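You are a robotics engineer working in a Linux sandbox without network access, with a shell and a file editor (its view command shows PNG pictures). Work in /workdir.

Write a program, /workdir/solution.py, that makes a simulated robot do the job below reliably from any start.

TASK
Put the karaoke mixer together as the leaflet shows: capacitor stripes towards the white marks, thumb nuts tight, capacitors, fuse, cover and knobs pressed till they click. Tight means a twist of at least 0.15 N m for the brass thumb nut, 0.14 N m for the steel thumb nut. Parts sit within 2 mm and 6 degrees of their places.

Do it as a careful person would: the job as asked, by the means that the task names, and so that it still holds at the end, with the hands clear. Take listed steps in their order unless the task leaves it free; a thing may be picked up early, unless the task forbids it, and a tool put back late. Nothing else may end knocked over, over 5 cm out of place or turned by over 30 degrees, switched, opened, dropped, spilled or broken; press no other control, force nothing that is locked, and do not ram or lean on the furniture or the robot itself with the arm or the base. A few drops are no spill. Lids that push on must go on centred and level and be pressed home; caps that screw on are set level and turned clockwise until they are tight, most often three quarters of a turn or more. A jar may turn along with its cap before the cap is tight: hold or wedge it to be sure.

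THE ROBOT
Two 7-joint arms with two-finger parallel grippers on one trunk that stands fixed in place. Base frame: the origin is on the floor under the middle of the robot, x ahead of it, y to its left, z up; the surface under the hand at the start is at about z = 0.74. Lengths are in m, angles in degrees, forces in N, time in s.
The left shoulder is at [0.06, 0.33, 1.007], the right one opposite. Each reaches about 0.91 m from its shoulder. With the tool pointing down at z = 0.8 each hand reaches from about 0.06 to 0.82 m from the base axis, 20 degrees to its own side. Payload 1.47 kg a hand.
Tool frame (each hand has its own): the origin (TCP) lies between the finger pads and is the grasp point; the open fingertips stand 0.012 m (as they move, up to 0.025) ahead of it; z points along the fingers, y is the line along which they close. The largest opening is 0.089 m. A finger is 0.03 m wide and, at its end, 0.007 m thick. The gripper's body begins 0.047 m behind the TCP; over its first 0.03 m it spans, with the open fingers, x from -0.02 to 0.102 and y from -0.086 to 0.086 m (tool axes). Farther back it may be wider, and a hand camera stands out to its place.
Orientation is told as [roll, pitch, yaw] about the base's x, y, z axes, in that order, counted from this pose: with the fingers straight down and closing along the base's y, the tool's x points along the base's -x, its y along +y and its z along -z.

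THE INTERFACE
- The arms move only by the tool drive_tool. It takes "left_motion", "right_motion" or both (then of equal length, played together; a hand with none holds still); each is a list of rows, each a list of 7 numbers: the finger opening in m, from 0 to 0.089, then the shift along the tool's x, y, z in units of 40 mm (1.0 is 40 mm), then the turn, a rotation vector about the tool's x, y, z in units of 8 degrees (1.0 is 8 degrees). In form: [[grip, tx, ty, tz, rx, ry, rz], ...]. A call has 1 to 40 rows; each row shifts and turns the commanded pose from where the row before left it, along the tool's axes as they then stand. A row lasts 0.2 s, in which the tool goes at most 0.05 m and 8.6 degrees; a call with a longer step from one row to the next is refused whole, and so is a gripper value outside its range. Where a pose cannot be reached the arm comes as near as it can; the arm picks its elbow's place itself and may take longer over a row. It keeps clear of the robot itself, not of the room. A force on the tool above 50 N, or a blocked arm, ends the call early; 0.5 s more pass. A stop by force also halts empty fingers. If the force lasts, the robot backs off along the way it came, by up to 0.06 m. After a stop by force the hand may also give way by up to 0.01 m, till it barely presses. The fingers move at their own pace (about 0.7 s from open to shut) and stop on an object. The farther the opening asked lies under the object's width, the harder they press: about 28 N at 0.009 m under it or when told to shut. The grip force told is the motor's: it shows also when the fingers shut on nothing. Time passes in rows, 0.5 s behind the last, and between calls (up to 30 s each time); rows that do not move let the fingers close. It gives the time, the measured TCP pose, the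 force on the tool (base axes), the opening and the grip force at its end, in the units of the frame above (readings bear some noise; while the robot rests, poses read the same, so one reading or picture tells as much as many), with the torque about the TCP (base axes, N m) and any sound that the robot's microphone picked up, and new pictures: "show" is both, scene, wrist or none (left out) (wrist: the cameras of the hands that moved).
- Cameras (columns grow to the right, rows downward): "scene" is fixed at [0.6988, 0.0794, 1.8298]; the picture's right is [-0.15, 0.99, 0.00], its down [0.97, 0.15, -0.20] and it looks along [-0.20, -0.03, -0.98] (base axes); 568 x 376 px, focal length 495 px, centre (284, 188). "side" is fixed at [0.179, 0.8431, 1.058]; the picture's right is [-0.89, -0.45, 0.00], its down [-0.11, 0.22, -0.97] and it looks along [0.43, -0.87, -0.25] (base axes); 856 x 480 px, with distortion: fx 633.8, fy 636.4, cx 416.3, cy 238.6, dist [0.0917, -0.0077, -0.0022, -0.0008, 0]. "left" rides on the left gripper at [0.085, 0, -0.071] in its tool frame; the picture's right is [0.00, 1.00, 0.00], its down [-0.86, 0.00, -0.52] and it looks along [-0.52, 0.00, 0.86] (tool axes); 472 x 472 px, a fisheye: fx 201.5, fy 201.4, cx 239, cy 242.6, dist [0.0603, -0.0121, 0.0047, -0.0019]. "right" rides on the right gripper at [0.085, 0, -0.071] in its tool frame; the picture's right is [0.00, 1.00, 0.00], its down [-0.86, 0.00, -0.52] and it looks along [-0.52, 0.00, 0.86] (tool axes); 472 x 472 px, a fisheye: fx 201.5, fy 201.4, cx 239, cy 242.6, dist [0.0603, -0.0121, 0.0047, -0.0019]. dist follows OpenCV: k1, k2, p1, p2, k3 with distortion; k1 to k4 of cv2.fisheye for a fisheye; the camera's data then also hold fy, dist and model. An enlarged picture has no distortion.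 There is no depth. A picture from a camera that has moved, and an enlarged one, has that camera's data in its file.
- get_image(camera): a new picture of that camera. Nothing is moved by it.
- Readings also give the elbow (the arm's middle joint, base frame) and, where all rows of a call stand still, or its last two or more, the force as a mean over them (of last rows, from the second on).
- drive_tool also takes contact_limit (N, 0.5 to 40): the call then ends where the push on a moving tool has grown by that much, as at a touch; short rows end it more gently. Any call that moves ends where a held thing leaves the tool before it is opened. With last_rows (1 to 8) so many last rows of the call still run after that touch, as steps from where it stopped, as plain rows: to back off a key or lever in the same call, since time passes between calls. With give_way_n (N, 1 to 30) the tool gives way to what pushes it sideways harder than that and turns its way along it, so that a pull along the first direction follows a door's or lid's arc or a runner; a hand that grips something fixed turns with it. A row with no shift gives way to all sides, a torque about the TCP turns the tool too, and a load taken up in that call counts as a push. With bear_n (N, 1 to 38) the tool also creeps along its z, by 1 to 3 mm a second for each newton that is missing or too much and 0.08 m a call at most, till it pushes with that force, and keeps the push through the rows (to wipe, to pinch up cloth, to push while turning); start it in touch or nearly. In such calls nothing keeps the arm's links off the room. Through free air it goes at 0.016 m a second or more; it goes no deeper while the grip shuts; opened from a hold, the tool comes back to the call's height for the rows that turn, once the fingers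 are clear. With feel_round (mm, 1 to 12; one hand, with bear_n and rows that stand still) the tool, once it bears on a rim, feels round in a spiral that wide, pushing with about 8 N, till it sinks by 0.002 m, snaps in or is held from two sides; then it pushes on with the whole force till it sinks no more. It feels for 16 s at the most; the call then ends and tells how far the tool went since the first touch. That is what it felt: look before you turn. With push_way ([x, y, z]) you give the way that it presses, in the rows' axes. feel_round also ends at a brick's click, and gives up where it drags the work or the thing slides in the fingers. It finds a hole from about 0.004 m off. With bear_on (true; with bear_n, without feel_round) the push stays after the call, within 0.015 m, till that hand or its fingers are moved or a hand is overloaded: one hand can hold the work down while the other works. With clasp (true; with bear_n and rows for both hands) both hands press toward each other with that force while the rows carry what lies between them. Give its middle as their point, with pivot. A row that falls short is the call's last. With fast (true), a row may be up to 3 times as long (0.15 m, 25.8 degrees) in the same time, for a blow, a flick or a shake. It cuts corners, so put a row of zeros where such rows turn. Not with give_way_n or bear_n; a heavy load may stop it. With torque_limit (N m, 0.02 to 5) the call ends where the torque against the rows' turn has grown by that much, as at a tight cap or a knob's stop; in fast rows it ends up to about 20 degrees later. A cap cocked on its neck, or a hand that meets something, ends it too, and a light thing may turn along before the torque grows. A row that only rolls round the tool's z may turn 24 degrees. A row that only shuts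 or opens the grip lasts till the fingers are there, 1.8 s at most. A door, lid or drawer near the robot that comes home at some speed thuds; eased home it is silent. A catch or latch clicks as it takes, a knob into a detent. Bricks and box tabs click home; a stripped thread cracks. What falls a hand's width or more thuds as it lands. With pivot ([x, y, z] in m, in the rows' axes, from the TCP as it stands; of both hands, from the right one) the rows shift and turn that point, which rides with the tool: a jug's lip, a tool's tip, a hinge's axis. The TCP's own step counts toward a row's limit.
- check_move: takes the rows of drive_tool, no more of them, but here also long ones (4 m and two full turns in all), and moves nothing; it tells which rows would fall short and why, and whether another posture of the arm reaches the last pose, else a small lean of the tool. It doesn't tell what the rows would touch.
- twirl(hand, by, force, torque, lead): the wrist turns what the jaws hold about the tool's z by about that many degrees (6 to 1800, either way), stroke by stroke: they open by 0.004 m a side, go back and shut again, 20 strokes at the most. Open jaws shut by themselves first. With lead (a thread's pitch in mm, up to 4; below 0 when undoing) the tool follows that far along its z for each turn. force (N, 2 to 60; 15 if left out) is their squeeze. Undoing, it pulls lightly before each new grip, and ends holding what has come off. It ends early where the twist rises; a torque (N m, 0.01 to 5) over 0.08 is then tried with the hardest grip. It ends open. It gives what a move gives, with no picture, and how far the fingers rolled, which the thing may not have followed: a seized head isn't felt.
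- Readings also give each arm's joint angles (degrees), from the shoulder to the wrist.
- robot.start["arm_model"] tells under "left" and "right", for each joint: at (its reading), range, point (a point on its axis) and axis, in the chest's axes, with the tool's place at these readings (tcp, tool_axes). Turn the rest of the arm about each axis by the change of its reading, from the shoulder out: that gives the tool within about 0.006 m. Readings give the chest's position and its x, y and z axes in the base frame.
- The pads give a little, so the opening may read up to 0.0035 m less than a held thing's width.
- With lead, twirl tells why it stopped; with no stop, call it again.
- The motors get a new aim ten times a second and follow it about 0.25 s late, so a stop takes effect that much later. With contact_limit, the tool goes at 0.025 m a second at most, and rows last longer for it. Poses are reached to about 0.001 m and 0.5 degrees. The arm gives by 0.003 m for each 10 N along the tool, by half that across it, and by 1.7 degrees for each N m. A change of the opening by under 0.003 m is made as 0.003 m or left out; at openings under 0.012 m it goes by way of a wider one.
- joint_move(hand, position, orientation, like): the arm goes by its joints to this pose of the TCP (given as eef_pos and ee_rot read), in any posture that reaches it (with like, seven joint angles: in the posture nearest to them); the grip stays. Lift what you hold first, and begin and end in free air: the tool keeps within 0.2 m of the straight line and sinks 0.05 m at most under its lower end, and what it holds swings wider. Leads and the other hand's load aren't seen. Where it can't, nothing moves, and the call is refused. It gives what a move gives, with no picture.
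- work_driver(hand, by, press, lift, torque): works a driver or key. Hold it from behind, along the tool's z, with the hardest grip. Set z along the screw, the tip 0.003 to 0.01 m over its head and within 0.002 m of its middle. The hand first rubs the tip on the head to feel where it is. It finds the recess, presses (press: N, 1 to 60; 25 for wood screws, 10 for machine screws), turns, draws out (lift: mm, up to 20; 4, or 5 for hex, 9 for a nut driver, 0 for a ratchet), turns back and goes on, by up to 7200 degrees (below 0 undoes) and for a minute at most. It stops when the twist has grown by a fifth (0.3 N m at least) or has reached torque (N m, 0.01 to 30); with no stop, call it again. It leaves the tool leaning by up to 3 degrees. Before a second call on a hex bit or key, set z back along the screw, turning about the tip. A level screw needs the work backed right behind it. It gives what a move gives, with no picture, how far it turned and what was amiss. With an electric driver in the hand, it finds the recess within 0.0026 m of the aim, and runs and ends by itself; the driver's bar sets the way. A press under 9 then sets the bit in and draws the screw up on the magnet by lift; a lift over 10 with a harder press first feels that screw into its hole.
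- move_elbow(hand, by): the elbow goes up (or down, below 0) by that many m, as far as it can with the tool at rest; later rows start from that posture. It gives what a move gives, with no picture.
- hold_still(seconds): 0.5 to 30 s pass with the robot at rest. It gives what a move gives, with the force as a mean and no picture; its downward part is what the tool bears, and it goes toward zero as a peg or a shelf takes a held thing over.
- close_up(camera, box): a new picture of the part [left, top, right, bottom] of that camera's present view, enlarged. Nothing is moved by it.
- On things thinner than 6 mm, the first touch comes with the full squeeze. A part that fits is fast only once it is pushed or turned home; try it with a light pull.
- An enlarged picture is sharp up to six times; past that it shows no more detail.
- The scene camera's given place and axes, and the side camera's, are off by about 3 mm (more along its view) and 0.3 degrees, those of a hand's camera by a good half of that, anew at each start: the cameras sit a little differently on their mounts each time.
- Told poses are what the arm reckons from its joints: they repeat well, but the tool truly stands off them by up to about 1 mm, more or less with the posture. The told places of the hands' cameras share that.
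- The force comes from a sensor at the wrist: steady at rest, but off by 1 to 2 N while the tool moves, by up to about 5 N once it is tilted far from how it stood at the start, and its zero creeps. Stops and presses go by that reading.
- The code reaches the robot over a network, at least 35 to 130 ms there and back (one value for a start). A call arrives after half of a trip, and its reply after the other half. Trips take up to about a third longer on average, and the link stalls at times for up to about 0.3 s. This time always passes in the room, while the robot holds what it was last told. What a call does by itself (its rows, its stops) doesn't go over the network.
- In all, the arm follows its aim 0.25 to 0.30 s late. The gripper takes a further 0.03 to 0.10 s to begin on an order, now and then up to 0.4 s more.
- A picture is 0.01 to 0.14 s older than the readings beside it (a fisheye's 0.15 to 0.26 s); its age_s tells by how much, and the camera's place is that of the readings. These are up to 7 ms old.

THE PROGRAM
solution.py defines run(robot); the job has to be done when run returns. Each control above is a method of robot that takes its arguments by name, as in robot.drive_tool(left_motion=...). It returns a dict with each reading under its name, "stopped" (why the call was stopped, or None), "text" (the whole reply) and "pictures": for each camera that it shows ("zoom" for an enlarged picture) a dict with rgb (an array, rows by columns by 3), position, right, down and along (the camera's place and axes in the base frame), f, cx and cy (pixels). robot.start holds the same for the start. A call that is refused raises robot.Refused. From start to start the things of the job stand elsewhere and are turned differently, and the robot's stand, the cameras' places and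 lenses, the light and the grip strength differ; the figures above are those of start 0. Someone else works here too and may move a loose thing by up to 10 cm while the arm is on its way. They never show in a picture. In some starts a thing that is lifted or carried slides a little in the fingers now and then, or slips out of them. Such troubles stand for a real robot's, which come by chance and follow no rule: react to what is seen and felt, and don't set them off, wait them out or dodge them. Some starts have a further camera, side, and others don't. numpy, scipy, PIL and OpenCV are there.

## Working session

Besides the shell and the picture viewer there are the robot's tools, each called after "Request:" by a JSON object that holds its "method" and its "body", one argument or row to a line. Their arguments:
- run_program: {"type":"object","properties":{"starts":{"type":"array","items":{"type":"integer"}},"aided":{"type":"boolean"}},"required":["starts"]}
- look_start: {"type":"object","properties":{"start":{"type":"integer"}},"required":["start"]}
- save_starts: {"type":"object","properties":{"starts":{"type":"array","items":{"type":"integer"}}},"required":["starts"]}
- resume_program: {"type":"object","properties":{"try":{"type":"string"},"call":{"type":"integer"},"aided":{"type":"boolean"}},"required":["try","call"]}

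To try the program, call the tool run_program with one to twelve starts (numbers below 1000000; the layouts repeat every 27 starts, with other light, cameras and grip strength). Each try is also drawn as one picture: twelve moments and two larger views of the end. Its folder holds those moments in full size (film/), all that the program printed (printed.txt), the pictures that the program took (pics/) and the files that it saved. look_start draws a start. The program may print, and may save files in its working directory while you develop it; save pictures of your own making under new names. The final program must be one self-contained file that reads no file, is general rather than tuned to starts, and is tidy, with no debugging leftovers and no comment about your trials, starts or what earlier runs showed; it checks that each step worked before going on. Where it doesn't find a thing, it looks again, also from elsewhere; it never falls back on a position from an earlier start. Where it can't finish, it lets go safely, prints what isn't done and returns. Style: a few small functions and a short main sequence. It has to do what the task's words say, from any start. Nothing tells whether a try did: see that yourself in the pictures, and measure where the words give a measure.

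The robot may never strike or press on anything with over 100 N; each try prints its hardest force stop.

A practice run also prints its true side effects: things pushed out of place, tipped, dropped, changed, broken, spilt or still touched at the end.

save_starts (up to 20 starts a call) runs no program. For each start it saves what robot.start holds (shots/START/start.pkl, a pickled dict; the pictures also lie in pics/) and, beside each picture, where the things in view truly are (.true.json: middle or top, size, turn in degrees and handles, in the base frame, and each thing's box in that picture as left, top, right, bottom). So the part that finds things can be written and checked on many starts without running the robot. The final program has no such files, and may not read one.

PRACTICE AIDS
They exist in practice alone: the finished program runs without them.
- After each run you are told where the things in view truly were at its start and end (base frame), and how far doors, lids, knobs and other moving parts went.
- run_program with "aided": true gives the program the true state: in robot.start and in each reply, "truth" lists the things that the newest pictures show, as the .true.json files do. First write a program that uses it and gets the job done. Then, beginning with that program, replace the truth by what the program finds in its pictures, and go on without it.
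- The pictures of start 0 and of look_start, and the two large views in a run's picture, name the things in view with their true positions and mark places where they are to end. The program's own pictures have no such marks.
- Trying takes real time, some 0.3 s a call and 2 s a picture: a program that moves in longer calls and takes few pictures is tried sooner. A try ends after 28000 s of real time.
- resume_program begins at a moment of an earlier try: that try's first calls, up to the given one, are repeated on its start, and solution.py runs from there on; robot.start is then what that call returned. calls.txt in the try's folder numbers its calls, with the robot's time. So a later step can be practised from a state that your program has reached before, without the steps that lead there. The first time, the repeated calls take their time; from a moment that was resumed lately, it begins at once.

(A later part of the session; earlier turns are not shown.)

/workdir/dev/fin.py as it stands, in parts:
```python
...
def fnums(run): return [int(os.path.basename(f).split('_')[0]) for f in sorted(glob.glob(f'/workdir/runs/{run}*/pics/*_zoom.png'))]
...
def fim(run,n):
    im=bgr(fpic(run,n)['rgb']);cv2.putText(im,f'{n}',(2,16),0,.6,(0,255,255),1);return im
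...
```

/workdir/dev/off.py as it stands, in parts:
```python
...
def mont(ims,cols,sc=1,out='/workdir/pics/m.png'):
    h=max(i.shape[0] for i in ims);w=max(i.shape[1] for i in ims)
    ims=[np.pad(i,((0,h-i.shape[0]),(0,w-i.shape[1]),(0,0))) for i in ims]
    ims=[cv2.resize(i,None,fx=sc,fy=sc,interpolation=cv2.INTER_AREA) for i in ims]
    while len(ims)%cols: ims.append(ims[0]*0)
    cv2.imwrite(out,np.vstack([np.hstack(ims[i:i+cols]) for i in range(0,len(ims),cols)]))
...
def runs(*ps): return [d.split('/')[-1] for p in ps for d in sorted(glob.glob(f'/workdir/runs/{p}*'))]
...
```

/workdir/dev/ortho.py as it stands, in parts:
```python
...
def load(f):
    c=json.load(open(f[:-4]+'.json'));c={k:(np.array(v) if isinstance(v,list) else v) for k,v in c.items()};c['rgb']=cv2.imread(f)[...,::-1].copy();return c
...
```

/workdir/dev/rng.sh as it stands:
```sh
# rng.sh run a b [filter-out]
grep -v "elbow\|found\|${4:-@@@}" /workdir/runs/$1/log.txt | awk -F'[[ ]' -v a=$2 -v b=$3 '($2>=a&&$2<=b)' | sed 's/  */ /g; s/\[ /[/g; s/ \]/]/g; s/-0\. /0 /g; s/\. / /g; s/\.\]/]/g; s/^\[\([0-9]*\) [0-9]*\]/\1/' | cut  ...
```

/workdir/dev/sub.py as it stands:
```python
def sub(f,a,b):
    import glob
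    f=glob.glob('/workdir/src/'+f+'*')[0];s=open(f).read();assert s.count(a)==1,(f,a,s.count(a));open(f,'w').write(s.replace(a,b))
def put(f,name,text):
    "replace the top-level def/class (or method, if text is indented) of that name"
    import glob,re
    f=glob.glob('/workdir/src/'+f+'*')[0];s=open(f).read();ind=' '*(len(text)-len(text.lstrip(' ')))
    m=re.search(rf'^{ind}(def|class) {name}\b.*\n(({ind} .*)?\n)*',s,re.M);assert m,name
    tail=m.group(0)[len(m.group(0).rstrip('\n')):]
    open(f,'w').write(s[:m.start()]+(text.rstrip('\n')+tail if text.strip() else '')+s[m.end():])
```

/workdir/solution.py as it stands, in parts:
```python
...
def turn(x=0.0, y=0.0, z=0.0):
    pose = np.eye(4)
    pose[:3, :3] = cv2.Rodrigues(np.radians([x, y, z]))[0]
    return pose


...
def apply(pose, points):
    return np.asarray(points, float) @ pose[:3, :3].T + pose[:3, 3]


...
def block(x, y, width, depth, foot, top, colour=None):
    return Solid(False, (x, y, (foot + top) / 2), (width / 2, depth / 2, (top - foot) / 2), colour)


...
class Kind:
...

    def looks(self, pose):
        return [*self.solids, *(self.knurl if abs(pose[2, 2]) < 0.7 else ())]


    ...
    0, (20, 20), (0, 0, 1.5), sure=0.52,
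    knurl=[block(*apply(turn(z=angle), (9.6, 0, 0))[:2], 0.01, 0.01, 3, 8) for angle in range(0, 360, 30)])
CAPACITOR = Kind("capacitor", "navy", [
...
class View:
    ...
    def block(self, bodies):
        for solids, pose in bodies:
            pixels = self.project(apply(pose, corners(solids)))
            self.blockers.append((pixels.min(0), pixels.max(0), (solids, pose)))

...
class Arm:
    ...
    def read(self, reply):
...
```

Request:
{"method": "resume_program", "body": {
  "try": "037_start272",
  "call": 464
}}

```text
start 272: the program ran to its end; ended at 1229 s after 59 calls; force stops 0; side effects: none; picture: runs/039_start272/film.png
truly, at the start (base frame, m): mixer chassis middle [0.638, -0.04, 0.764], turned -95.0 degrees; ring transformer middle [0.658, 0.179, 0.752], turned 118.0 degrees; clamp disc middle [0.728, 0.399, 0.743], turned -149.0 degrees; black heat sink middle [0.778, -0.363, 0.758], turned -36.0 degrees; brown tone board middle [0.561, 0.237, 0.754], turned 83.0 degrees; radio module middle [0.642, -0.406, 0.748], turned 95.0 degrees; blue face plate middle [0.76, 0.12, 0.753], turned -90.0 degrees; brass thumb nut middle [0.713, 0.271, 0.745], turned -7.0 degrees; blue capacitor middle [0.537, -0.408, 0.756], turned 148.0 degrees; blue capacitor middle [0.623, -0.204, 0.756], turned -84.0 degrees; red fuse middle [0.595, -0.244, 0.743], turned 126.0 degrees; steel thumb nut middle [0.64, 0.341, 0.745], turned -24.0 degrees; steel thumb nut middle [0.874, 0.247, 0.745], turned 100.0 degrees; black knob middle [0.686, -0.21, 0.748], turned 121.0 degrees; black knob middle [0.725, -0.318, 0.748], turned -169.0 degrees; black knob middle [0.546, -0.246, 0.748], turned 32.0 degrees
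truly, at the end (base frame, m): mixer chassis middle [0.638, -0.04, 0.764], turned -95.0 degrees; ring transformer middle [0.677, 0.038, 0.759], turned 116.0 degrees; clamp disc middle [0.677, 0.037, 0.774], turned -151.0 degrees; black heat sink middle [0.663, -0.125, 0.769], turned 85.0 degrees; brown tone board middle [0.605, -0.037, 0.771], turned -95.0 degrees; radio module middle [0.61, 0.024, 0.766], turned -95.0 degrees; blue face plate middle [0.604, -0.038, 0.76], turned -94.0 degrees; brass thumb nut middle [0.677, 0.038, 0.783], turned -30.0 degrees; blue capacitor middle [0.673, -0.017, 0.767], turned -95.0 degrees; blue capacitor middle [0.67, -0.051, 0.767], turned -95.0 degrees; red fuse middle [0.667, -0.084, 0.764], turned 85.0 degrees; steel thumb nut middle [0.597, -0.138, 0.779], turned -29.0 degrees; steel thumb nut middle [0.613, 0.063, 0.779], turned 102.0 degrees; black knob middle [0.686, -0.21, 0.748], turned 121.0 degrees; black knob middle [0.725, -0.318, 0.748], turned -169.0 degrees; black knob middle [0.546, -0.246, 0.748], turned 32.0 degrees
```

```bash
cd /workdir; for d in $(ls runs | tail -2); do echo $d; sh dev/rng.sh $d 0 200; grep found runs/$d/log.txt; done
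```

```text
038_start267
2 ===== heat sink 
2 plan left 1.2 direct yaw 180 -180 lean [0 -4] 35
6 inspect heat sink 0.86 [-0.4 -0.1 0] 0.2
6 plan left 1.2 direct yaw -180 -180 lean [0 -4] 35
8 at pick [-0.2 -0.3 -0.1]
9 gripped 26.0 26
11 at grip 0 [0.1 0 -0] [0 0 0] 0.74 26.0
14 > drive_tool left hand out of reach, approached as far as the arm can: row 12 (row 12: joint 1 at its end (1 is at the shou
15 > drive_tool left hand out of reach, approached as far as the arm can: row 1 (row 1: joint 1 at its end (1 is at the should
16 UNWOUND [5.4, -10.9, -1.3, 120.0, -0.1, 70.9, -85.8]
16 SETBACK the left hand did not get to its place
18 lowered [0.7 0.3 19.1]
20 ===== heat sink 
20 plan left 1.2 direct yaw 150 -180 lean [-2 -3.5] 35
23 inspect heat sink 0.83 [0.8 0.3 0] -0.2
23 plan left 1.2 direct yaw 150 -180 lean [-2 -3.5] 35
25 at pick [-0.7 0.2 0.2]
26 gripped 26.0 26
28 at grip 0 [0.2 0 -0] [0 0 0] 0.7 26.0
33 in hand 0 [0 0 -0] [0 0 0] 0.68 26.0
33 mixer 0.65 [1.6 0.3 0] -0.4
35 lowered [0 -0.1 0]
35 SUNK 0 [0 -0.1 0]
41 mixer 0.65 [-0.1 0.4 0] 0.0
41 CHECK heat sink 0 [-0.1 -0.1 -0.1] [0.2 -0.1 0] 0.78
44 END 10
039_start272
13 ===== steel thumb nut 
13 plan right 17.7 (array([590., -210., 740]), 1) yaw 125 -120 lean [-52.4 -36.8] 29
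19 inspect steel thumb nut 0.71 [0.2 0.7 -0] 3.5
19 plan right 16.1 (array([590., -210., 740]), 1) yaw 129 -120 lean [-50 -39.9] 29
21 at pick [0.1 -0.7 0.5]
22 gripped 18.4 20
25 lowered [-0.3 0.4 14.1]
27 plan right 2.6 direct yaw -165 -169 lean [0 0] 29
31 inspect steel thumb nut 0.75 [-1.3 0.6 0] 0.0
31 plan right 1.7 direct yaw -165 -169 lean [0 -0] 29
33 at pick [-0.2 0.1 -0.1]
34 gripped 18.4 20
36 at grip 0 [0.2 0 -0] [0 0 -0] 0.77 18.4
41 in hand 0 [0 0 -0] [0 0 -0] 0.75 18.4
41 mixer 0.62 [-0.3 0.2 0] -0.2
43 lowered [-0.1 -0.1 4.3]
43 SUNK 0 [-0.1 -0.1 4.3]
44 > twirl fingers rolled: 720.0|strokes: 5
44 twirled [1 0 3.5] 10.0 -170.0 4.800000000000011 28.400000000000002
46 > twirl fingers rolled: 720.0|strokes: 5
46 twirled [1 -0.4 -0.3] 10.0 -170.0 5.0 28.400000000000002
48 > twirl fingers rolled: 720.0|strokes: 5
48 twirled [1 -0.7 0.6] 10.0 -170.0 4.599999999999994 28.400000000000002
50 > twirl fingers rolled: 11.0|strokes: 2|stopped: the twist at the wrist rose to the torque asked for
50 twirled [-0.2 -0.4 0.5] 174.0 -170.0 152.9 28.400000000000002
56 mixer 0.62 [-0.2 -0.5 0] -0.0
56 CHECK steel thumb nut 0 [0.2 0.1 -0.6] [0 0 0] 0.51
59 END 5
[13 1006] found steel thumb nut 0.49 [509.8  45.4 749.6] -235 [-32.8  46.6  -0. ]
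```

```bash
cd /workdir && python3 - <<'E'
exec(open('dev/sub.py').read())
sub('b','knurl=[block(*apply(turn(z=angle), (9.6, 0, 0))[:2], 0.01, 0.01, 3, 8) for angle in range(0, 360, 30)])','knurl=tuple(block(*apply(turn(z=angle), (9.6, 0, 0))[:2], 0.01, 0.01, 3, 8) for angle in range(0, 360, 30)))')
sub('b','''    def looks(self, pose):
''','''    def looks(self, pose):
        """The solids that a picture shows of it at this pose."""
''')
E
cp -r src dev/src_v10; cat dev/final.sh; sh dev/final.sh; wc solution.py; awk 'length>120' solution.py; grep -n "log(\|REC\|pickle\|open(\|truth" solution.py; python3 -m pyflakes solution.py 2>&1 | head; cp solution.py dev/final_v10.py; python3 -c "
import solution; print('ok')"
```

```text
cd /workdir; cat src/*.py | grep -v '^ *log(' > solution.py; python3 -m py_compile solution.py && grep -n 'REC\|log(\|save(' solution.py | grep -v 'np.log'; wc -l solution.py
1506 solution.py
 1506  9715 74452 solution.py
924:            contrast = cv2.morphologyEx(np.log(view.rgb[..., 1] + 10), cv2.MORPH_GRADIENT, np.ones((5, 5)))
python3.13: No module named pyflakes
ok
```

Request:
{"method": "run_program", "body": {
  "starts": [275,276,277,279,280,281,282,283,284,285,286,287]
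}}

```text
start 275: the program ran to its end; ended at 1115 s after 502 calls; force stops 0; side effects: none; picture: runs/040_start275/film.png
truly, at the start (base frame, m): mixer chassis middle [0.534, 0.013, 0.764], turned -89.0 degrees; ring transformer middle [0.566, 0.467, 0.752], turned 120.0 degrees; clamp disc middle [0.581, 0.355, 0.743], turned 157.0 degrees; black heat sink middle [0.526, -0.322, 0.758], turned 73.0 degrees; brown tone board middle [0.465, 0.292, 0.754], turned -90.0 degrees; radio module middle [0.655, -0.311, 0.748], turned -95.0 degrees; blue face plate middle [0.655, 0.223, 0.753], turned -92.0 degrees; brass thumb nut middle [0.588, 0.234, 0.745], turned 42.0 degrees; blue capacitor middle [0.56, -0.156, 0.756], turned -60.0 degrees; blue capacitor middle [0.423, -0.357, 0.756], turned 80.0 degrees; red fuse middle [0.472, -0.3, 0.743], turned 141.0 degrees; steel thumb nut middle [0.743, 0.286, 0.745], turned 55.0 degrees; steel thumb nut middle [0.408, 0.335, 0.745], turned -169.0 degrees; black knob middle [0.513, -0.264, 0.748], turned 44.0 degrees; black knob middle [0.478, -0.371, 0.748], turned -167.0 degrees; black knob middle [0.434, -0.064, 0.748], turned 33.0 degrees
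truly, at the end (base frame, m): mixer chassis middle [0.534, 0.014, 0.764], turned -90.0 degrees; ring transformer middle [0.566, 0.095, 0.759], turned 74.0 degrees; clamp disc middle [0.567, 0.095, 0.774], turned 158.0 degrees; black heat sink middle [0.567, -0.068, 0.769], turned 90.0 degrees; brown tone board middle [0.5, 0.013, 0.771], turned -90.0 degrees; radio module middle [0.5, 0.076, 0.766], turned -89.0 degrees; blue face plate middle [0.502, 0.013, 0.76], turned -90.0 degrees; brass thumb nut middle [0.566, 0.095, 0.783], turned 15.0 degrees; blue capacitor middle [0.567, 0.006, 0.767], turned -90.0 degrees; blue capacitor middle [0.567, 0.04, 0.767], turned -90.0 degrees; red fuse middle [0.568, -0.027, 0.764], turned 90.0 degrees; steel thumb nut middle [0.502, -0.087, 0.779], turned 61.0 degrees; steel thumb nut middle [0.5, 0.115, 0.779], turned 143.0 degrees; black knob middle [0.5, -0.023, 0.783], turned 44.0 degrees; black knob middle [0.5, 0.005, 0.783], turned 151.0 degrees; black knob middle [0.5, 0.033, 0.783], turned 59.0 degrees
The mixer is put together.

start 276: the program ran to its end; ended at 1195 s after 538 calls; force stops 0; side effects: none; picture: runs/040_start276/film.png
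truly, at the start (base frame, m): mixer chassis middle [0.602, -0.103, 0.764], turned -89.0 degrees; ring transformer middle [0.653, 0.118, 0.752], turned -94.0 degrees; clamp disc middle [0.829, 0.214, 0.743], turned -58.0 degrees; black heat sink middle [0.622, -0.301, 0.758], turned -89.0 degrees; brown tone board middle [0.571, 0.176, 0.754], turned -97.0 degrees; radio module middle [0.742, -0.437, 0.748], turned 2.0 degrees; blue face plate middle [0.744, 0.063, 0.753], turned -98.0 degrees; brass thumb nut middle [0.71, 0.211, 0.745], turned 89.0 degrees; blue capacitor middle [0.577, -0.259, 0.756], turned 95.0 degrees; blue capacitor middle [0.5, -0.079, 0.756], turned 82.0 degrees; red fuse middle [0.729, -0.359, 0.743], turned 156.0 degrees; steel thumb nut middle [0.76, 0.285, 0.745], turned -21.0 degrees; steel thumb nut middle [0.667, 0.326, 0.745], turned 9.0 degrees; black knob middle [0.664, -0.346, 0.748], turned 103.0 degrees; black knob middle [0.704, -0.532, 0.748], turned 146.0 degrees; black knob middle [0.601, -0.415, 0.748], turned 148.0 degrees
truly, at the end (base frame, m): mixer chassis middle [0.602, -0.103, 0.764], turned -88.0 degrees; ring transformer middle [0.633, -0.022, 0.759], turned 12.0 degrees; clamp disc middle [0.633, -0.021, 0.774], turned -3.0 degrees; black heat sink middle [0.637, -0.185, 0.769], turned -88.0 degrees; brown tone board middle [0.568, -0.105, 0.771], turned -88.0 degrees; radio module middle [0.567, -0.043, 0.766], turned -88.0 degrees; blue face plate middle [0.569, -0.105, 0.76], turned -88.0 degrees; brass thumb nut middle [0.633, -0.022, 0.783], turned 71.0 degrees; blue capacitor middle [0.635, -0.111, 0.767], turned -89.0 degrees; blue capacitor middle [0.634, -0.077, 0.767], turned -88.0 degrees;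 red fuse middle [0.636, -0.144, 0.764], turned 92.0 degrees; steel thumb nut middle [0.566, -0.003, 0.779], turned -36.0 degrees; steel thumb nut middle [0.572, -0.205, 0.779], turned -38.0 degrees; black knob middle [0.569, -0.141, 0.783], turned 108.0 degrees; black knob middle [0.568, -0.085, 0.783], turned -80.0 degrees; black knob middle [0.568, -0.113, 0.783], turned 107.0 degrees
The mixer is put together.

start 277: the program ran to its end; ended at 1029 s after 462 calls; force stops 0; side effects: none; picture: runs/040_start277/film.png
truly, at the start (base frame, m): mixer chassis middle [0.534, -0.123, 0.764], turned -84.0 degrees; ring transformer middle [0.533, 0.329, 0.752], turned 158.0 degrees; clamp disc middle [0.746, 0.284, 0.743], turned -176.0 degrees; black heat sink middle [0.544, -0.447, 0.758], turned -33.0 degrees; brown tone board middle [0.444, 0.155, 0.754], turned -91.0 degrees; radio module middle [0.57, -0.29, 0.748], turned 64.0 degrees; blue face plate middle [0.703, 0.167, 0.753], turned 9.0 degrees; brass thumb nut middle [0.418, -0.082, 0.745], turned 129.0 degrees; blue capacitor middle [0.478, -0.311, 0.756], turned -167.0 degrees; blue capacitor middle [0.686, -0.41, 0.756], turned -28.0 degrees; red fuse middle [0.431, -0.518, 0.743], turned 81.0 degrees; steel thumb nut middle [0.413, -0.026, 0.745], turned -162.0 degrees; steel thumb nut middle [0.51, 0.192, 0.745], turned -168.0 degrees; black knob middle [0.534, -0.39, 0.748], turned -117.0 degrees; black knob middle [0.46, -0.463, 0.748], turned -179.0 degrees; black knob middle [0.58, -0.376, 0.748], turned -149.0 degrees
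truly, at the end (base frame, m): mixer chassis middle [0.532, -0.123, 0.764], turned -84.0 degrees; ring transformer middle [0.556, -0.039, 0.759], turned -106.0 degrees; clamp disc middle [0.556, -0.04, 0.774], turned -170.0 degrees; black heat sink middle [0.574, -0.201, 0.769], turned -84.0 degrees; brown tone board middle [0.499, -0.127, 0.771], turned -84.0 degrees; radio module middle [0.493, -0.065, 0.766], turned -84.0 degrees; blue face plate middle [0.5, -0.127, 0.76], turned -84.0 degrees; brass thumb nut middle [0.556, -0.039, 0.783], turned 144.0 degrees; blue capacitor middle [0.566, -0.128, 0.767], turned -84.0 degrees; blue capacitor middle [0.562, -0.094, 0.767], turned -83.0 degrees; red fuse middle [0.57, -0.161, 0.764], turned 96.0 degrees; steel thumb nut middle [0.489, -0.027, 0.779], turned -142.0 degrees; steel thumb nut middle [0.51, -0.227, 0.779], turned 50.0 degrees; black knob middle [0.5, -0.135, 0.783], turned -18.0 degrees; black knob middle [0.497, -0.107, 0.783], turned 97.0 degrees; black knob middle [0.503, -0.163, 0.783], turned -148.0 degrees
The mixer is put together.

start 279: the program ran to its end; ended at 1233 s after 558 calls; force stops 0; side effects: none; picture: runs/040_start279/film.png
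truly, at the start (base frame, m): mixer chassis middle [0.696, -0.031, 0.764], turned -90.0 degrees; ring transformer middle [0.696, 0.188, 0.752], turned 11.0 degrees; clamp disc middle [0.83, 0.296, 0.743], turned 124.0 degrees; black heat sink middle [0.607, -0.239, 0.758], turned -161.0 degrees; brown tone board middle [0.622, 0.264, 0.754], turned -89.0 degrees; radio module middle [0.753, -0.4, 0.748], turned 137.0 degrees; blue face plate middle [0.81, 0.12, 0.753], turned -90.0 degrees; brass thumb nut middle [0.724, 0.396, 0.745], turned 135.0 degrees; blue capacitor middle [0.65, -0.353, 0.756], turned -61.0 degrees; blue capacitor middle [0.707, -0.187, 0.756], turned 134.0 degrees; red fuse middle [0.687, -0.284, 0.743], turned 73.0 degrees; steel thumb nut middle [0.565, 0.311, 0.745], turned -128.0 degrees; steel thumb nut middle [0.732, 0.453, 0.745], turned 64.0 degrees; black knob middle [0.694, -0.236, 0.748], turned 26.0 degrees; black knob middle [0.56, 0.088, 0.748], turned 59.0 degrees; black knob middle [0.598, -0.02, 0.748], turned -98.0 degrees
truly, at the end (base frame, m): mixer chassis middle [0.681, 0.012, 0.764], turned -82.0 degrees; ring transformer middle [0.702, 0.097, 0.759], turned 125.0 degrees; clamp disc middle [0.703, 0.097, 0.774], turned 149.0 degrees; black heat sink middle [0.726, -0.064, 0.769], turned -82.0 degrees; brown tone board middle [0.648, 0.007, 0.771], turned -82.0 degrees; radio module middle [0.639, 0.069, 0.766], turned -82.0 degrees; blue face plate middle [0.649, 0.007, 0.76], turned -82.0 degrees; brass thumb nut middle [0.702, 0.097, 0.783], turned 113.0 degrees; blue capacitor middle [0.709, 0.044, 0.768], turned -83.0 degrees; blue capacitor middle [0.715, 0.009, 0.767], turned -81.0 degrees; red fuse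 middle [0.72, -0.024, 0.764], turned 98.0 degrees; steel thumb nut middle [0.634, 0.107, 0.779], turned 162.0 degrees; steel thumb nut middle [0.663, -0.093, 0.779], turned -39.0 degrees; black knob middle [0.649, -0.001, 0.783], turned 112.0 degrees; black knob middle [0.653, -0.028, 0.783], turned 71.0 degrees; black knob middle [0.645, 0.027, 0.783], turned -124.0 degrees
The mixer is put together.

start 280: the program ran to its end; ended at 1086 s after 490 calls; force stops 0; side effects: none; picture: runs/040_start280/film.png
truly, at the start (base frame, m): mixer chassis middle [0.574, -0.113, 0.764], turned -97.0 degrees; ring transformer middle [0.61, 0.062, 0.752], turned -68.0 degrees; clamp disc middle [0.695, 0.32, 0.743], turned -50.0 degrees; black heat sink middle [0.603, -0.519, 0.758], turned -14.0 degrees; brown tone board middle [0.493, 0.172, 0.754], turned -94.0 degrees; radio module middle [0.685, -0.507, 0.748], turned 30.0 degrees; blue face plate middle [0.7, 0.041, 0.753], turned -91.0 degrees; brass thumb nut middle [0.774, 0.163, 0.745], turned 145.0 degrees; blue capacitor middle [0.539, -0.308, 0.756], turned -110.0 degrees; blue capacitor middle [0.643, -0.306, 0.756], turned 94.0 degrees; red fuse middle [0.461, -0.062, 0.743], turned 77.0 degrees; steel thumb nut middle [0.579, 0.134, 0.745], turned 43.0 degrees; steel thumb nut middle [0.836, 0.123, 0.745], turned -77.0 degrees; black knob middle [0.637, -0.411, 0.748], turned -115.0 degrees; black knob middle [0.488, -0.3, 0.748], turned -57.0 degrees; black knob middle [0.579, -0.287, 0.748], turned -128.0 degrees
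truly, at the end (base frame, m): mixer chassis middle [0.573, -0.113, 0.764], turned -98.0 degrees; ring transformer middle [0.616, -0.037, 0.759], turned 30.0 degrees; clamp disc middle [0.616, -0.038, 0.774], turned -59.0 degrees; black heat sink middle [0.594, -0.198, 0.769], turned 82.0 degrees; brown tone board middle [0.539, -0.109, 0.771], turned -98.0 degrees; radio module middle [0.548, -0.047, 0.766], turned -98.0 degrees; blue face plate middle [0.54, -0.108, 0.76], turned -98.0 degrees; brass thumb nut middle [0.617, -0.037, 0.783], turned 100.0 degrees; blue capacitor middle [0.604, -0.125, 0.767], turned -98.0 degrees; blue capacitor middle [0.609, -0.091, 0.767], turned -98.0 degrees; red fuse middle [0.6, -0.158, 0.764], turned -98.0 degrees; steel thumb nut middle [0.526, -0.208, 0.779], turned -45.0 degrees; steel thumb nut middle [0.554, -0.008, 0.779], turned -121.0 degrees; black knob middle [0.542, -0.089, 0.783], turned -142.0 degrees; black knob middle [0.534, -0.144, 0.783], turned -48.0 degrees; black knob middle [0.538, -0.116, 0.783], turned -85.0 degrees
The mixer is put together.

start 281: the program ran to its end; ended at 1167 s after 517 calls; force stops 0; side effects: none; picture: runs/040_start281/film.png
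truly, at the start (base frame, m): mixer chassis middle [0.487, -0.084, 0.764], turned -88.0 degrees; ring transformer middle [0.526, 0.159, 0.752], turned -20.0 degrees; clamp disc middle [0.797, 0.318, 0.743], turned 137.0 degrees; black heat sink middle [0.746, -0.401, 0.758], turned -142.0 degrees; brown tone board middle [0.445, 0.224, 0.754], turned 90.0 degrees; radio module middle [0.533, -0.354, 0.748], turned 87.0 degrees; blue face plate middle [0.667, 0.04, 0.753], turned -93.0 degrees; brass thumb nut middle [0.688, 0.391, 0.745], turned -143.0 degrees; blue capacitor middle [0.486, -0.406, 0.756], turned 158.0 degrees; blue capacitor middle [0.674, -0.438, 0.756], turned 28.0 degrees; red fuse middle [0.677, -0.373, 0.743], turned -139.0 degrees; steel thumb nut middle [0.775, 0.205, 0.745], turned 161.0 degrees; steel thumb nut middle [0.539, 0.09, 0.745], turned 145.0 degrees; black knob middle [0.701, -0.311, 0.748], turned 162.0 degrees; black knob middle [0.523, -0.449, 0.748], turned -130.0 degrees; black knob middle [0.567, -0.259, 0.748], turned 63.0 degrees
truly, at the end (base frame, m): mixer chassis middle [0.485, -0.084, 0.764], turned -88.0 degrees; ring transformer middle [0.516, -0.003, 0.759], turned 71.0 degrees; clamp disc middle [0.516, -0.003, 0.774], turned -117.0 degrees; black heat sink middle [0.52, -0.165, 0.769], turned 91.0 degrees; brown tone board middle [0.452, -0.086, 0.771], turned -88.0 degrees; radio module middle [0.45, -0.024, 0.766], turned -88.0 degrees; blue face plate middle [0.452, -0.085, 0.76], turned -88.0 degrees; brass thumb nut middle [0.516, -0.002, 0.783], turned -164.0 degrees; blue capacitor middle [0.518, -0.091, 0.767], turned -89.0 degrees; blue capacitor middle [0.517, -0.057, 0.767], turned -88.0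 degrees; red fuse middle [0.519, -0.124, 0.764], turned 92.0 degrees; steel thumb nut middle [0.455, -0.186, 0.779], turned -126.0 degrees; steel thumb nut middle [0.449, 0.016, 0.779], turned 84.0 degrees; black knob middle [0.453, -0.122, 0.783], turned 71.0 degrees; black knob middle [0.452, -0.094, 0.783], turned -156.0 degrees; black knob middle [0.451, -0.066, 0.783], turned 9.0 degrees
The mixer is put together.

start 282: the program ran to its end; ended at 1152 s after 530 calls; force stops 0; side effects: none; picture: runs/040_start282/film.png
truly, at the start (base frame, m): mixer chassis middle [0.635, -0.103, 0.764], turned -96.0 degrees; ring transformer middle [0.637, 0.074, 0.752], turned 88.0 degrees; clamp disc middle [0.576, 0.203, 0.743], turned -46.0 degrees; black heat sink middle [0.738, -0.41, 0.758], turned 170.0 degrees; brown tone board middle [0.788, 0.312, 0.754], turned 92.0 degrees; radio module middle [0.519, -0.118, 0.748], turned 168.0 degrees; blue face plate middle [0.777, 0.064, 0.753], turned -90.0 degrees; brass thumb nut middle [0.63, 0.317, 0.745], turned -29.0 degrees; blue capacitor middle [0.535, -0.311, 0.756], turned 113.0 degrees; blue capacitor middle [0.661, -0.39, 0.756], turned -112.0 degrees; red fuse middle [0.734, -0.361, 0.743], turned -73.0 degrees; steel thumb nut middle [0.587, 0.147, 0.745], turned 83.0 degrees; steel thumb nut middle [0.534, 0.067, 0.745], turned -107.0 degrees; black knob middle [0.524, -0.219, 0.748], turned 120.0 degrees; black knob middle [0.59, -0.474, 0.748], turned 162.0 degrees; black knob middle [0.698, -0.296, 0.748], turned -114.0 degrees
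truly, at the end (base frame, m): mixer chassis middle [0.635, -0.104, 0.764], turned -96.0 degrees; ring transformer middle [0.675, -0.026, 0.759], turned 68.0 degrees; clamp disc middle [0.676, -0.027, 0.774], turned -67.0 degrees; black heat sink middle [0.659, -0.188, 0.769], turned -96.0 degrees; brown tone board middle [0.601, -0.1, 0.771], turned -96.0 degrees; radio module middle [0.608, -0.038, 0.766], turned -96.0 degrees; blue face plate middle [0.602, -0.101, 0.76], turned -95.0 degrees; brass thumb nut middle [0.676, -0.026, 0.783], turned -153.0 degrees; blue capacitor middle [0.667, -0.115, 0.767], turned -96.0 degrees; blue capacitor middle [0.67, -0.081, 0.767], turned -96.0 degrees; red fuse middle [0.664, -0.148, 0.764], turned 84.0 degrees; steel thumb nut middle [0.592, -0.201, 0.779], turned -79.0 degrees; steel thumb nut middle [0.612, 0.0, 0.779], turned 171.0 degrees; black knob middle [0.6, -0.108, 0.783], turned 149.0 degrees; black knob middle [0.603, -0.081, 0.783], turned 123.0 degrees; black knob middle [0.598, -0.136, 0.783], turned -29.0 degrees
The mixer is put together.

start 283: the program ran to its end; ended at 1234 s after 559 calls; force stops 0; side effects: none; picture: runs/040_start283/film.png
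truly, at the start (base frame, m): mixer chassis middle [0.541, 0.006, 0.764], turned -86.0 degrees; ring transformer middle [0.751, 0.29, 0.752], turned -71.0 degrees; clamp disc middle [0.554, 0.184, 0.743], turned -176.0 degrees; black heat sink middle [0.655, -0.376, 0.758], turned 125.0 degrees; brown tone board middle [0.506, 0.337, 0.754], turned -59.0 degrees; radio module middle [0.429, -0.053, 0.748], turned -10.0 degrees; blue face plate middle [0.66, 0.12, 0.753], turned -90.0 degrees; brass thumb nut middle [0.629, 0.308, 0.745], turned 0.0 degrees; blue capacitor middle [0.578, -0.148, 0.756], turned 67.0 degrees; blue capacitor middle [0.688, -0.427, 0.756], turned 115.0 degrees; red fuse middle [0.543, -0.314, 0.743], turned 133.0 degrees; steel thumb nut middle [0.495, 0.172, 0.745], turned 56.0 degrees; steel thumb nut middle [0.421, 0.13, 0.745], turned 71.0 degrees; black knob middle [0.509, -0.188, 0.748], turned 135.0 degrees; black knob middle [0.51, -0.24, 0.748], turned -26.0 degrees; black knob middle [0.605, -0.308, 0.748], turned 101.0 degrees
truly, at the end (base frame, m): mixer chassis middle [0.541, 0.006, 0.764], turned -86.0 degrees; ring transformer middle [0.567, 0.09, 0.759], turned 42.0 degrees; clamp disc middle [0.567, 0.089, 0.774], turned -171.0 degrees; black heat sink middle [0.58, -0.073, 0.769], turned 94.0 degrees; brown tone board middle [0.507, 0.003, 0.771], turned -86.0 degrees; radio module middle [0.502, 0.065, 0.766], turned -86.0 degrees; blue face plate middle [0.508, 0.003, 0.76], turned -85.0 degrees; brass thumb nut middle [0.567, 0.089, 0.783], turned -15.0 degrees; blue capacitor middle [0.574, 0.001, 0.767], turned -84.0 degrees; blue capacitor middle [0.572, 0.035, 0.767], turned -86.0 degrees; red fuse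 middle [0.577, -0.032, 0.764], turned 94.0 degrees; steel thumb nut middle [0.516, -0.097, 0.779], turned 31.0 degrees; steel thumb nut middle [0.5, 0.104, 0.779], turned 16.0 degrees; black knob middle [0.508, -0.005, 0.783], turned 167.0 degrees; black knob middle [0.51, -0.033, 0.783], turned -19.0 degrees; black knob middle [0.506, 0.023, 0.783], turned 170.0 degrees
The mixer is put together.

start 284: the program ran to its end; ended at 1176 s after 508 calls; force stops 0; side effects: none; picture: runs/040_start284/film.png
truly, at the start (base frame, m): mixer chassis middle [0.595, -0.115, 0.764], turned 110.0 degrees; ring transformer middle [0.663, 0.057, 0.752], turned -93.0 degrees; clamp disc middle [0.655, 0.165, 0.743], turned -90.0 degrees; black heat sink middle [0.713, -0.454, 0.758], turned -180.0 degrees; brown tone board middle [0.538, 0.207, 0.754], turned -93.0 degrees; radio module middle [0.57, -0.412, 0.748], turned -68.0 degrees; blue face plate middle [0.748, 0.155, 0.753], turned -83.0 degrees; brass thumb nut middle [0.84, 0.231, 0.745], turned -151.0 degrees; blue capacitor middle [0.629, -0.383, 0.756], turned -86.0 degrees; blue capacitor middle [0.608, -0.322, 0.756], turned 71.0 degrees; red fuse middle [0.698, -0.513, 0.743], turned 145.0 degrees; steel thumb nut middle [0.904, 0.194, 0.745], turned 166.0 degrees; steel thumb nut middle [0.681, 0.306, 0.745], turned -34.0 degrees; black knob middle [0.646, -0.292, 0.748], turned 89.0 degrees; black knob middle [0.511, -0.395, 0.748], turned 12.0 degrees; black knob middle [0.746, -0.021, 0.748], turned -94.0 degrees
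truly, at the end (base frame, m): mixer chassis middle [0.596, -0.116, 0.764], turned 110.0 degrees; ring transformer middle [0.593, -0.202, 0.759], turned -133.0 degrees; clamp disc middle [0.592, -0.203, 0.774], turned -116.0 degrees; black heat sink middle [0.537, -0.049, 0.769], turned 110.0 degrees; brown tone board middle [0.626, -0.105, 0.771], turned 110.0 degrees; radio module middle [0.647, -0.163, 0.766], turned 110.0 degrees; blue face plate middle [0.626, -0.104, 0.76], turned 110.0 degrees; brass thumb nut middle [0.592, -0.203, 0.783], turned 75.0 degrees; blue capacitor middle [0.562, -0.119, 0.767], turned 111.0 degrees; blue capacitor middle [0.574, -0.151, 0.767], turned 109.0 degrees; red fuse middle [0.551, -0.088, 0.764], turned -70.0 degrees; steel thumb nut middle [0.661, -0.199, 0.779], turned 55.0 degrees; steel thumb nut middle [0.592, -0.009, 0.779], turned 43.0 degrees; black knob middle [0.614, -0.071, 0.783], turned 89.0 degrees; black knob middle [0.623, -0.097, 0.783], turned 104.0 degrees; black knob middle [0.633, -0.124, 0.783], turned -100.0 degrees
The mixer is put together.

start 285: the program ran to its end; ended at 1065 s after 464 calls; force stops 0; side effects: none; picture: runs/040_start285/film.png
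truly, at the start (base frame, m): mixer chassis middle [0.575, 0.03, 0.764], turned -90.0 degrees; ring transformer middle [0.707, 0.454, 0.752], turned 112.0 degrees; clamp disc middle [0.79, 0.42, 0.743], turned 68.0 degrees; black heat sink middle [0.626, -0.293, 0.758], turned 167.0 degrees; brown tone board middle [0.503, 0.307, 0.754], turned -89.0 degrees; radio module middle [0.51, -0.179, 0.748], turned 179.0 degrees; blue face plate middle [0.701, 0.202, 0.753], turned -88.0 degrees; brass thumb nut middle [0.625, 0.312, 0.745], turned -39.0 degrees; blue capacitor middle [0.595, -0.199, 0.756], turned 21.0 degrees; blue capacitor middle [0.502, -0.124, 0.756], turned 52.0 degrees; red fuse middle [0.475, -0.354, 0.743], turned 100.0 degrees; steel thumb nut middle [0.482, 0.144, 0.745], turned -94.0 degrees; steel thumb nut middle [0.602, 0.247, 0.745], turned 114.0 degrees; black knob middle [0.637, -0.36, 0.748], turned -152.0 degrees; black knob middle [0.471, -0.021, 0.748], turned 37.0 degrees; black knob middle [0.575, -0.158, 0.748], turned -130.0 degrees
truly, at the end (base frame, m): mixer chassis middle [0.575, 0.03, 0.764], turned -90.0 degrees; ring transformer middle [0.608, 0.111, 0.759], turned 52.0 degrees; clamp disc middle [0.608, 0.111, 0.774], turned 21.0 degrees; black heat sink middle [0.608, -0.051, 0.769], turned -90.0 degrees; brown tone board middle [0.542, 0.03, 0.771], turned -90.0 degrees; radio module middle [0.541, 0.092, 0.766], turned -90.0 degrees; blue face plate middle [0.542, 0.03, 0.76], turned -90.0 degrees; brass thumb nut middle [0.608, 0.111, 0.783], turned -62.0 degrees; blue capacitor middle [0.608, 0.056, 0.767], turned -90.0 degrees; blue capacitor middle [0.608, 0.022, 0.767], turned -90.0 degrees; red fuse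 middle [0.609, -0.011, 0.764], turned 90.0 degrees; steel thumb nut middle [0.542, 0.131, 0.779], turned 176.0 degrees; steel thumb nut middle [0.542, -0.071, 0.779], turned 128.0 degrees; black knob middle [0.542, 0.022, 0.783], turned -118.0 degrees; black knob middle [0.542, 0.05, 0.783], turned 2.0 degrees; black knob middle [0.542, -0.006, 0.783], turned -127.0 degrees
The mixer is put together.

start 286: the program ran to its end; ended at 1226 s after 541 calls; force stops 0; side effects: none; picture: runs/040_start286/film.png
truly, at the start (base frame, m): mixer chassis middle [0.569, -0.117, 0.764], turned -90.0 degrees; ring transformer middle [0.617, 0.168, 0.752], turned 56.0 degrees; clamp disc middle [0.717, 0.179, 0.743], turned -9.0 degrees; black heat sink middle [0.549, -0.307, 0.758], turned 83.0 degrees; brown tone board middle [0.519, 0.182, 0.754], turned -89.0 degrees; radio module middle [0.568, -0.395, 0.748], turned -96.0 degrees; blue face plate middle [0.71, 0.02, 0.753], turned -90.0 degrees; brass thumb nut middle [0.611, 0.256, 0.745], turned -83.0 degrees; blue capacitor middle [0.584, 0.073, 0.756], turned -128.0 degrees; blue capacitor middle [0.476, -0.16, 0.756], turned 11.0 degrees; red fuse middle [0.579, -0.262, 0.743], turned 10.0 degrees; steel thumb nut middle [0.651, 0.091, 0.745], turned 117.0 degrees; steel thumb nut middle [0.609, 0.033, 0.745], turned -172.0 degrees; black knob middle [0.565, -0.459, 0.748], turned -138.0 degrees; black knob middle [0.468, -0.199, 0.748], turned -51.0 degrees; black knob middle [0.728, -0.411, 0.748], turned 104.0 degrees
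truly, at the end (base frame, m): mixer chassis middle [0.568, -0.117, 0.764], turned -90.0 degrees; ring transformer middle [0.601, -0.036, 0.759], turned 160.0 degrees; clamp disc middle [0.6, -0.036, 0.774], turned -10.0 degrees; black heat sink middle [0.601, -0.198, 0.769], turned 90.0 degrees; brown tone board middle [0.534, -0.117, 0.771], turned -90.0 degrees; radio module middle [0.535, -0.055, 0.766], turned -90.0 degrees; blue face plate middle [0.535, -0.117, 0.76], turned -90.0 degrees; brass thumb nut middle [0.601, -0.036, 0.783], turned -104.0 degrees; blue capacitor middle [0.601, -0.091, 0.767], turned -91.0 degrees; blue capacitor middle [0.601, -0.125, 0.767], turned -89.0 degrees; red fuse middle [0.601, -0.158, 0.764], turned -88.0 degrees; steel thumb nut middle [0.535, -0.218, 0.779], turned 113.0 degrees; steel thumb nut middle [0.535, -0.016, 0.779], turned 171.0 degrees; black knob middle [0.534, -0.153, 0.783], turned -140.0 degrees; black knob middle [0.534, -0.097, 0.783], turned -82.0 degrees; black knob middle [0.534, -0.125, 0.783], turned -90.0 degrees
The mixer is put together.

start 287: the program ran to its end; ended at 1068 s after 474 calls; force stops 0; side effects: none; picture: runs/040_start287/film.png
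truly, at the start (base frame, m): mixer chassis middle [0.525, -0.07, 0.764], turned -90.0 degrees; ring transformer middle [0.569, 0.102, 0.752], turned -135.0 degrees; clamp disc middle [0.415, 0.044, 0.743], turned 146.0 degrees; black heat sink middle [0.65, -0.403, 0.758], turned 96.0 degrees; brown tone board middle [0.445, 0.23, 0.754], turned -87.0 degrees; radio module middle [0.558, -0.412, 0.748], turned 117.0 degrees; blue face plate middle [0.66, 0.07, 0.753], turned -90.0 degrees; brass thumb nut middle [0.522, 0.186, 0.745], turned 155.0 degrees; blue capacitor middle [0.525, -0.255, 0.756], turned 109.0 degrees; blue capacitor middle [0.595, -0.251, 0.756], turned -25.0 degrees; red fuse middle [0.717, -0.367, 0.743], turned 141.0 degrees; steel thumb nut middle [0.56, 0.307, 0.745], turned -136.0 degrees; steel thumb nut middle [0.631, 0.262, 0.745], turned 65.0 degrees; black knob middle [0.578, -0.315, 0.748], turned 145.0 degrees; black knob middle [0.431, -0.437, 0.748], turned -3.0 degrees; black knob middle [0.418, -0.204, 0.748], turned -163.0 degrees
truly, at the end (base frame, m): mixer chassis middle [0.524, -0.07, 0.764], turned -89.0 degrees; ring transformer middle [0.556, 0.011, 0.759], turned -29.0 degrees; clamp disc middle [0.557, 0.011, 0.774], turned 146.0 degrees; black heat sink middle [0.558, -0.152, 0.769], turned 90.0 degrees; brown tone board middle [0.49, -0.071, 0.771], turned -89.0 degrees; radio module middle [0.49, -0.009, 0.766], turned -89.0 degrees; blue face plate middle [0.491, -0.071, 0.76], turned -89.0 degrees; brass thumb nut middle [0.556, 0.011, 0.783], turned 139.0 degrees; blue capacitor middle [0.557, -0.078, 0.767], turned -90.0 degrees; blue capacitor middle [0.557, -0.044, 0.767], turned -88.0 degrees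; red fuse middle [0.558, -0.111, 0.764], turned 91.0 degrees; steel thumb nut middle [0.492, -0.172, 0.779], turned -168.0 degrees; steel thumb nut middle [0.49, 0.03, 0.779], turned 80.0 degrees; black knob middle [0.49, -0.051, 0.783], turned 120.0 degrees; black knob middle [0.491, -0.107, 0.783], turned 107.0 degrees; black knob middle [0.491, -0.079, 0.783], turned -132.0 degrees
The mixer is put together.
```

```bash
cd /workdir; for d in runs/040*; do echo $d $(cat $d/printed.txt | tail -2) "drops:" $(grep -c "left the tool" $d/calls.txt); done; head -c 600 runs/040_start275/calls.txt; cat dev/ends.py
```

```text
runs/040_start275 The mixer is put together. drops: 0
runs/040_start276 The mixer is put together. drops: 0
runs/040_start277 The mixer is put together. drops: 0
runs/040_start279 The mixer is put together. drops: 0
runs/040_start280 The mixer is put together. drops: 0
runs/040_start281 The mixer is put together. drops: 0
runs/040_start282 The mixer is put together. drops: 0
runs/040_start283 The mixer is put together. drops: 0
runs/040_start284 The mixer is put together. drops: 0
runs/040_start285 The mixer is put together. drops: 0
runs/040_start286 The mixer is put together. drops: 0
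runs/040_start287 The mixer is put together. drops: 0
1 0.8 s drive_tool
2 0.9 s close_up
3 1.1 s close_up
4 3.2 s drive_tool
5 4.0 s drive_tool
6 4.1 s close_up
7 4.2 s close_up
8 5.5 s drive_tool
9 5.6 s close_up
10 5.7 s close_up
11 6.8 s move_elbow
12 9.1 s drive_tool
13 10.0 s drive_tool
14 10.1 s close_up
15 10.2 s close_up
16 11.8 s move_elbow
17 14.6 s drive_tool
18 15.7 s hold_still
19 15.8 s close_up
20 15.9 s close_up
21 17.9 s drive_tool
22 19.0 s hold_still
23 19.1 s close_up
24 19.2 s close_up
25 21.3 s drive_tool
26 22.4 s hold_still
27 22.5 s close_up
28 22.6 s close_up
29 25.3 s drive_tool
30 26.6 s move_elbow
31 29.4 s drive_tooexec(open('/workdir/dev/off.py').read())
import json
ims=[]
for run in runs(*sys.argv[1:]):
    fs=sorted(glob.glob(f'/workdir/runs/{run}/pics/*_zoom.png'),key=lambda f:int(os.path.basename(f).split('_')[0]));im=cv2.imread(fs[-1]);cv2.putText(im,run[-3:],(2,22),0,.8,(0,255,255),2);ims.append(im)
mont(ims,6,.65)
```

```bash
cd /workdir && cat dev/fin.py; python3 dev/ends.py 040; ls runs/040_start275 runs/040_start275/film; ls runs/040_start275/pics | tail -4
```

```text
exec(open('/workdir/dev/off.py').read())
import json
def fpic(run,n):
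    d=glob.glob(f'/workdir/runs/{run}*')[0];p=json.load(open(f'{d}/pics/{n:03d}_zoom.json'));p['rgb']=cv2.imread(f'{d}/pics/{n:03d}_zoom.png')[...,::-1];return p
def fnums(run): return [int(os.path.basename(f).split('_')[0]) for f in sorted(glob.glob(f'/workdir/runs/{run}*/pics/*_zoom.png'))]
def fview(run,n):
    p=fpic(run,n);C=camera_pose(p);M=inverse(np.array(MOUNT0));return View(p,C,[(hand(88.8),C@M)])
_s=pickle.load(open('/workdir/shots/0/start.pkl','rb'));MOUNT0=Arm(Fake([('start',{},_s)]),'left').mount
def fbench(): 
    b=Bench(Fake([('start',{},_s)]))
    for a in b.arms:a.pose=a.home.copy();a.roll=a.roll_at(a.pose)
    return b
def fim(run,n):
    im=bgr(fpic(run,n)['rgb']);cv2.putText(im,f'{n}',(2,16),0,.6,(0,255,255),1);return im
def fsurvey(bench,views):
    views=[v.behind(bench.bodies()) for v in views]
    bench.find([bench.chassis], views)
    if bench.things and not bench.backdrop:
        bench.find([FACE_PLATE, COVER], views)
        bench.find([LEAFLET], views)
    if bench.backdrop:
        bench.find([FACE_PLATE, COVER, BOARD, TRANSFORMER], views)
        bench.find(set(bench.missing()) - {STEEL_NUT}, views)
        bench.find([STEEL_NUT], views)
        bench.find_clutter(views)
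    return views
def fcal(run):
    N=fnums(run);out=[]
    for k,name in enumerate(('left','right')):
        d=glob.glob(f'/workdir/runs/{run}*')[0]
        sights=[(tip,View(fpic(run,n),MOUNT0,[])) for n,tip in zip(N[4*k:4*k+4],[TIP*(1,-1,1),TIP]*2)];error=0*UP
        for step in (1, 0.5, 0.25, 0.1):
            shifts = error + lattice(10, step)
            error = shifts[sum(view.darkness(tip, shifts, step) for tip, view in sights).argmax()]
        out.append(error)
    return out
def cview(run,n,err):
    p=fpic(run,n);P=camera_pose(p)@inverse(MOUNT0);return View(p,P@shift(*-err)@MOUNT0,[(hand(75),P)])
runs/040_start275:
calls.txt
film
film.png
pics
printed.txt
solution.py

runs/040_start275/film:
00_0s.png
01_25s.png
02_76s.png
03_103s.png
04_132s.png
05_231s.png
06_345s.png
07_427s.png
08_533s.png
09_703s.png
10_941s.png
11_1115s.png
543_zoom.json
543_zoom.png
544_zoom.json
544_zoom.png
```

View /workdir/pics/m.png

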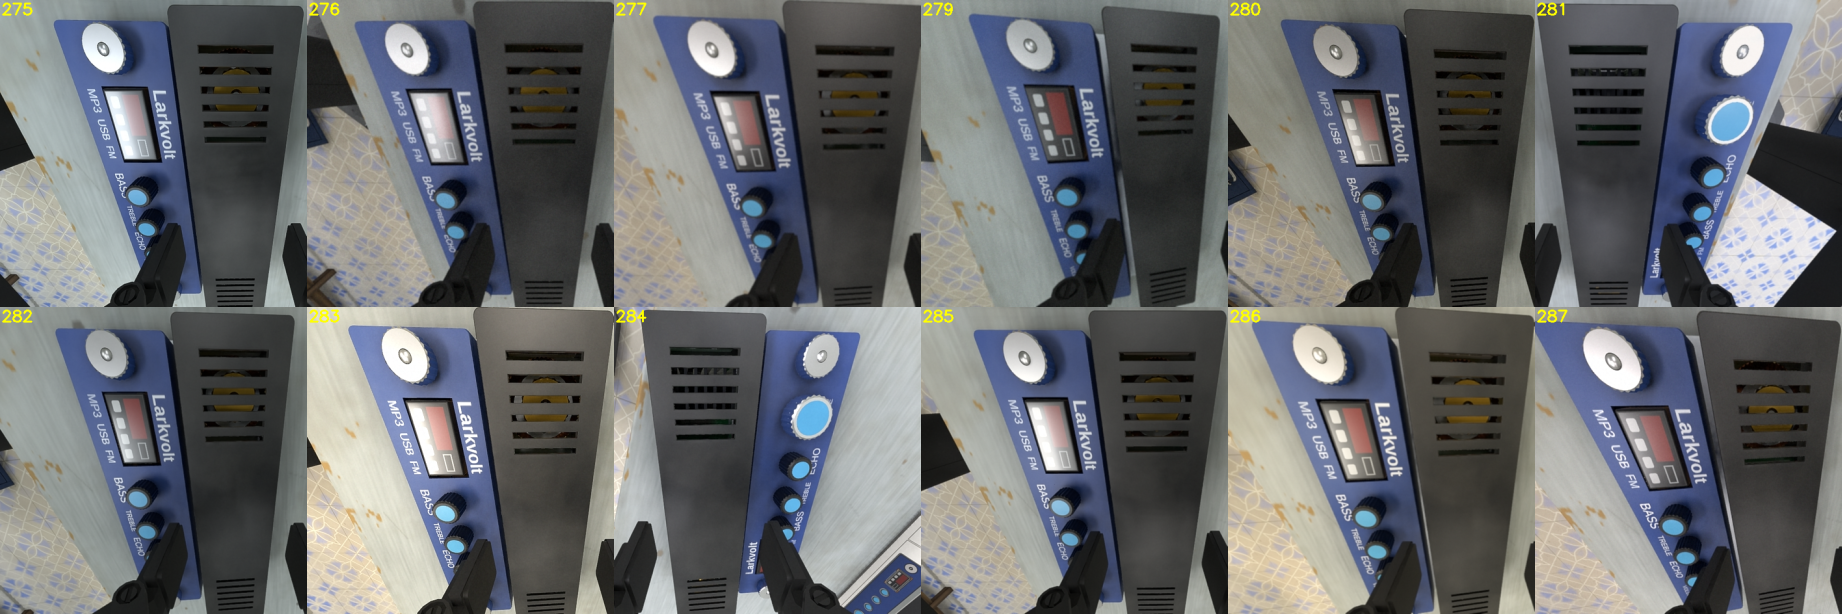

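```bash
cd /workdir && cat > dev/fdrops.py <<'E'
exec(open('/workdir/dev/fin.py').read())
# for runs without a log: the looks from high above after the first survey, and the step they fall in
ims=[];ends=[]
for run in runs(*sys.argv[1:]):
    N=fnums(run);d=f'/workdir/runs/{run}'
    P=[np.array(json.load(open(f'{d}/pics/{n:03d}_zoom.json'))['position']) for n in N]
    groups=[];cur=[]
    for n,p in list(zip(N,P))[20:]:
        if p[2]>1.07: cur.append((n,tuple(p)))
        elif cur: groups.append(cur);cur=[]
    print(run,[(g[0][0],len(g),len({p for _,p in g})) for g in groups])
    for g in groups:
        im=fim(run,g[0][0]);cv2.putText(im,f'{run[-3:]} x{len({p for _,p in g})}',(2,40),0,.8,(0,0,255),2);ims.append(im)
mont(ims,7,.7)
E
python3 dev/fdrops.py 040; python3 -c "
import cv2;print(cv2.imread('runs/040_start275/film/11_1115s.png').shape, cv2.imread('runs/040_start275/film.png').shape)"
```

```text
040_start275 [(193, 12, 8)]
040_start276 [(104, 3, 3)]
040_start277 []
040_start279 []
040_start280 []
040_start281 [(530, 2, 1)]
040_start282 [(402, 3, 3)]
040_start283 [(158, 1, 1), (173, 3, 3)]
040_start284 []
040_start285 []
040_start286 [(177, 3, 3), (242, 3, 3), (279, 2, 1)]
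040_start287 []
(400, 640, 3) (1000, 1280, 3)
```

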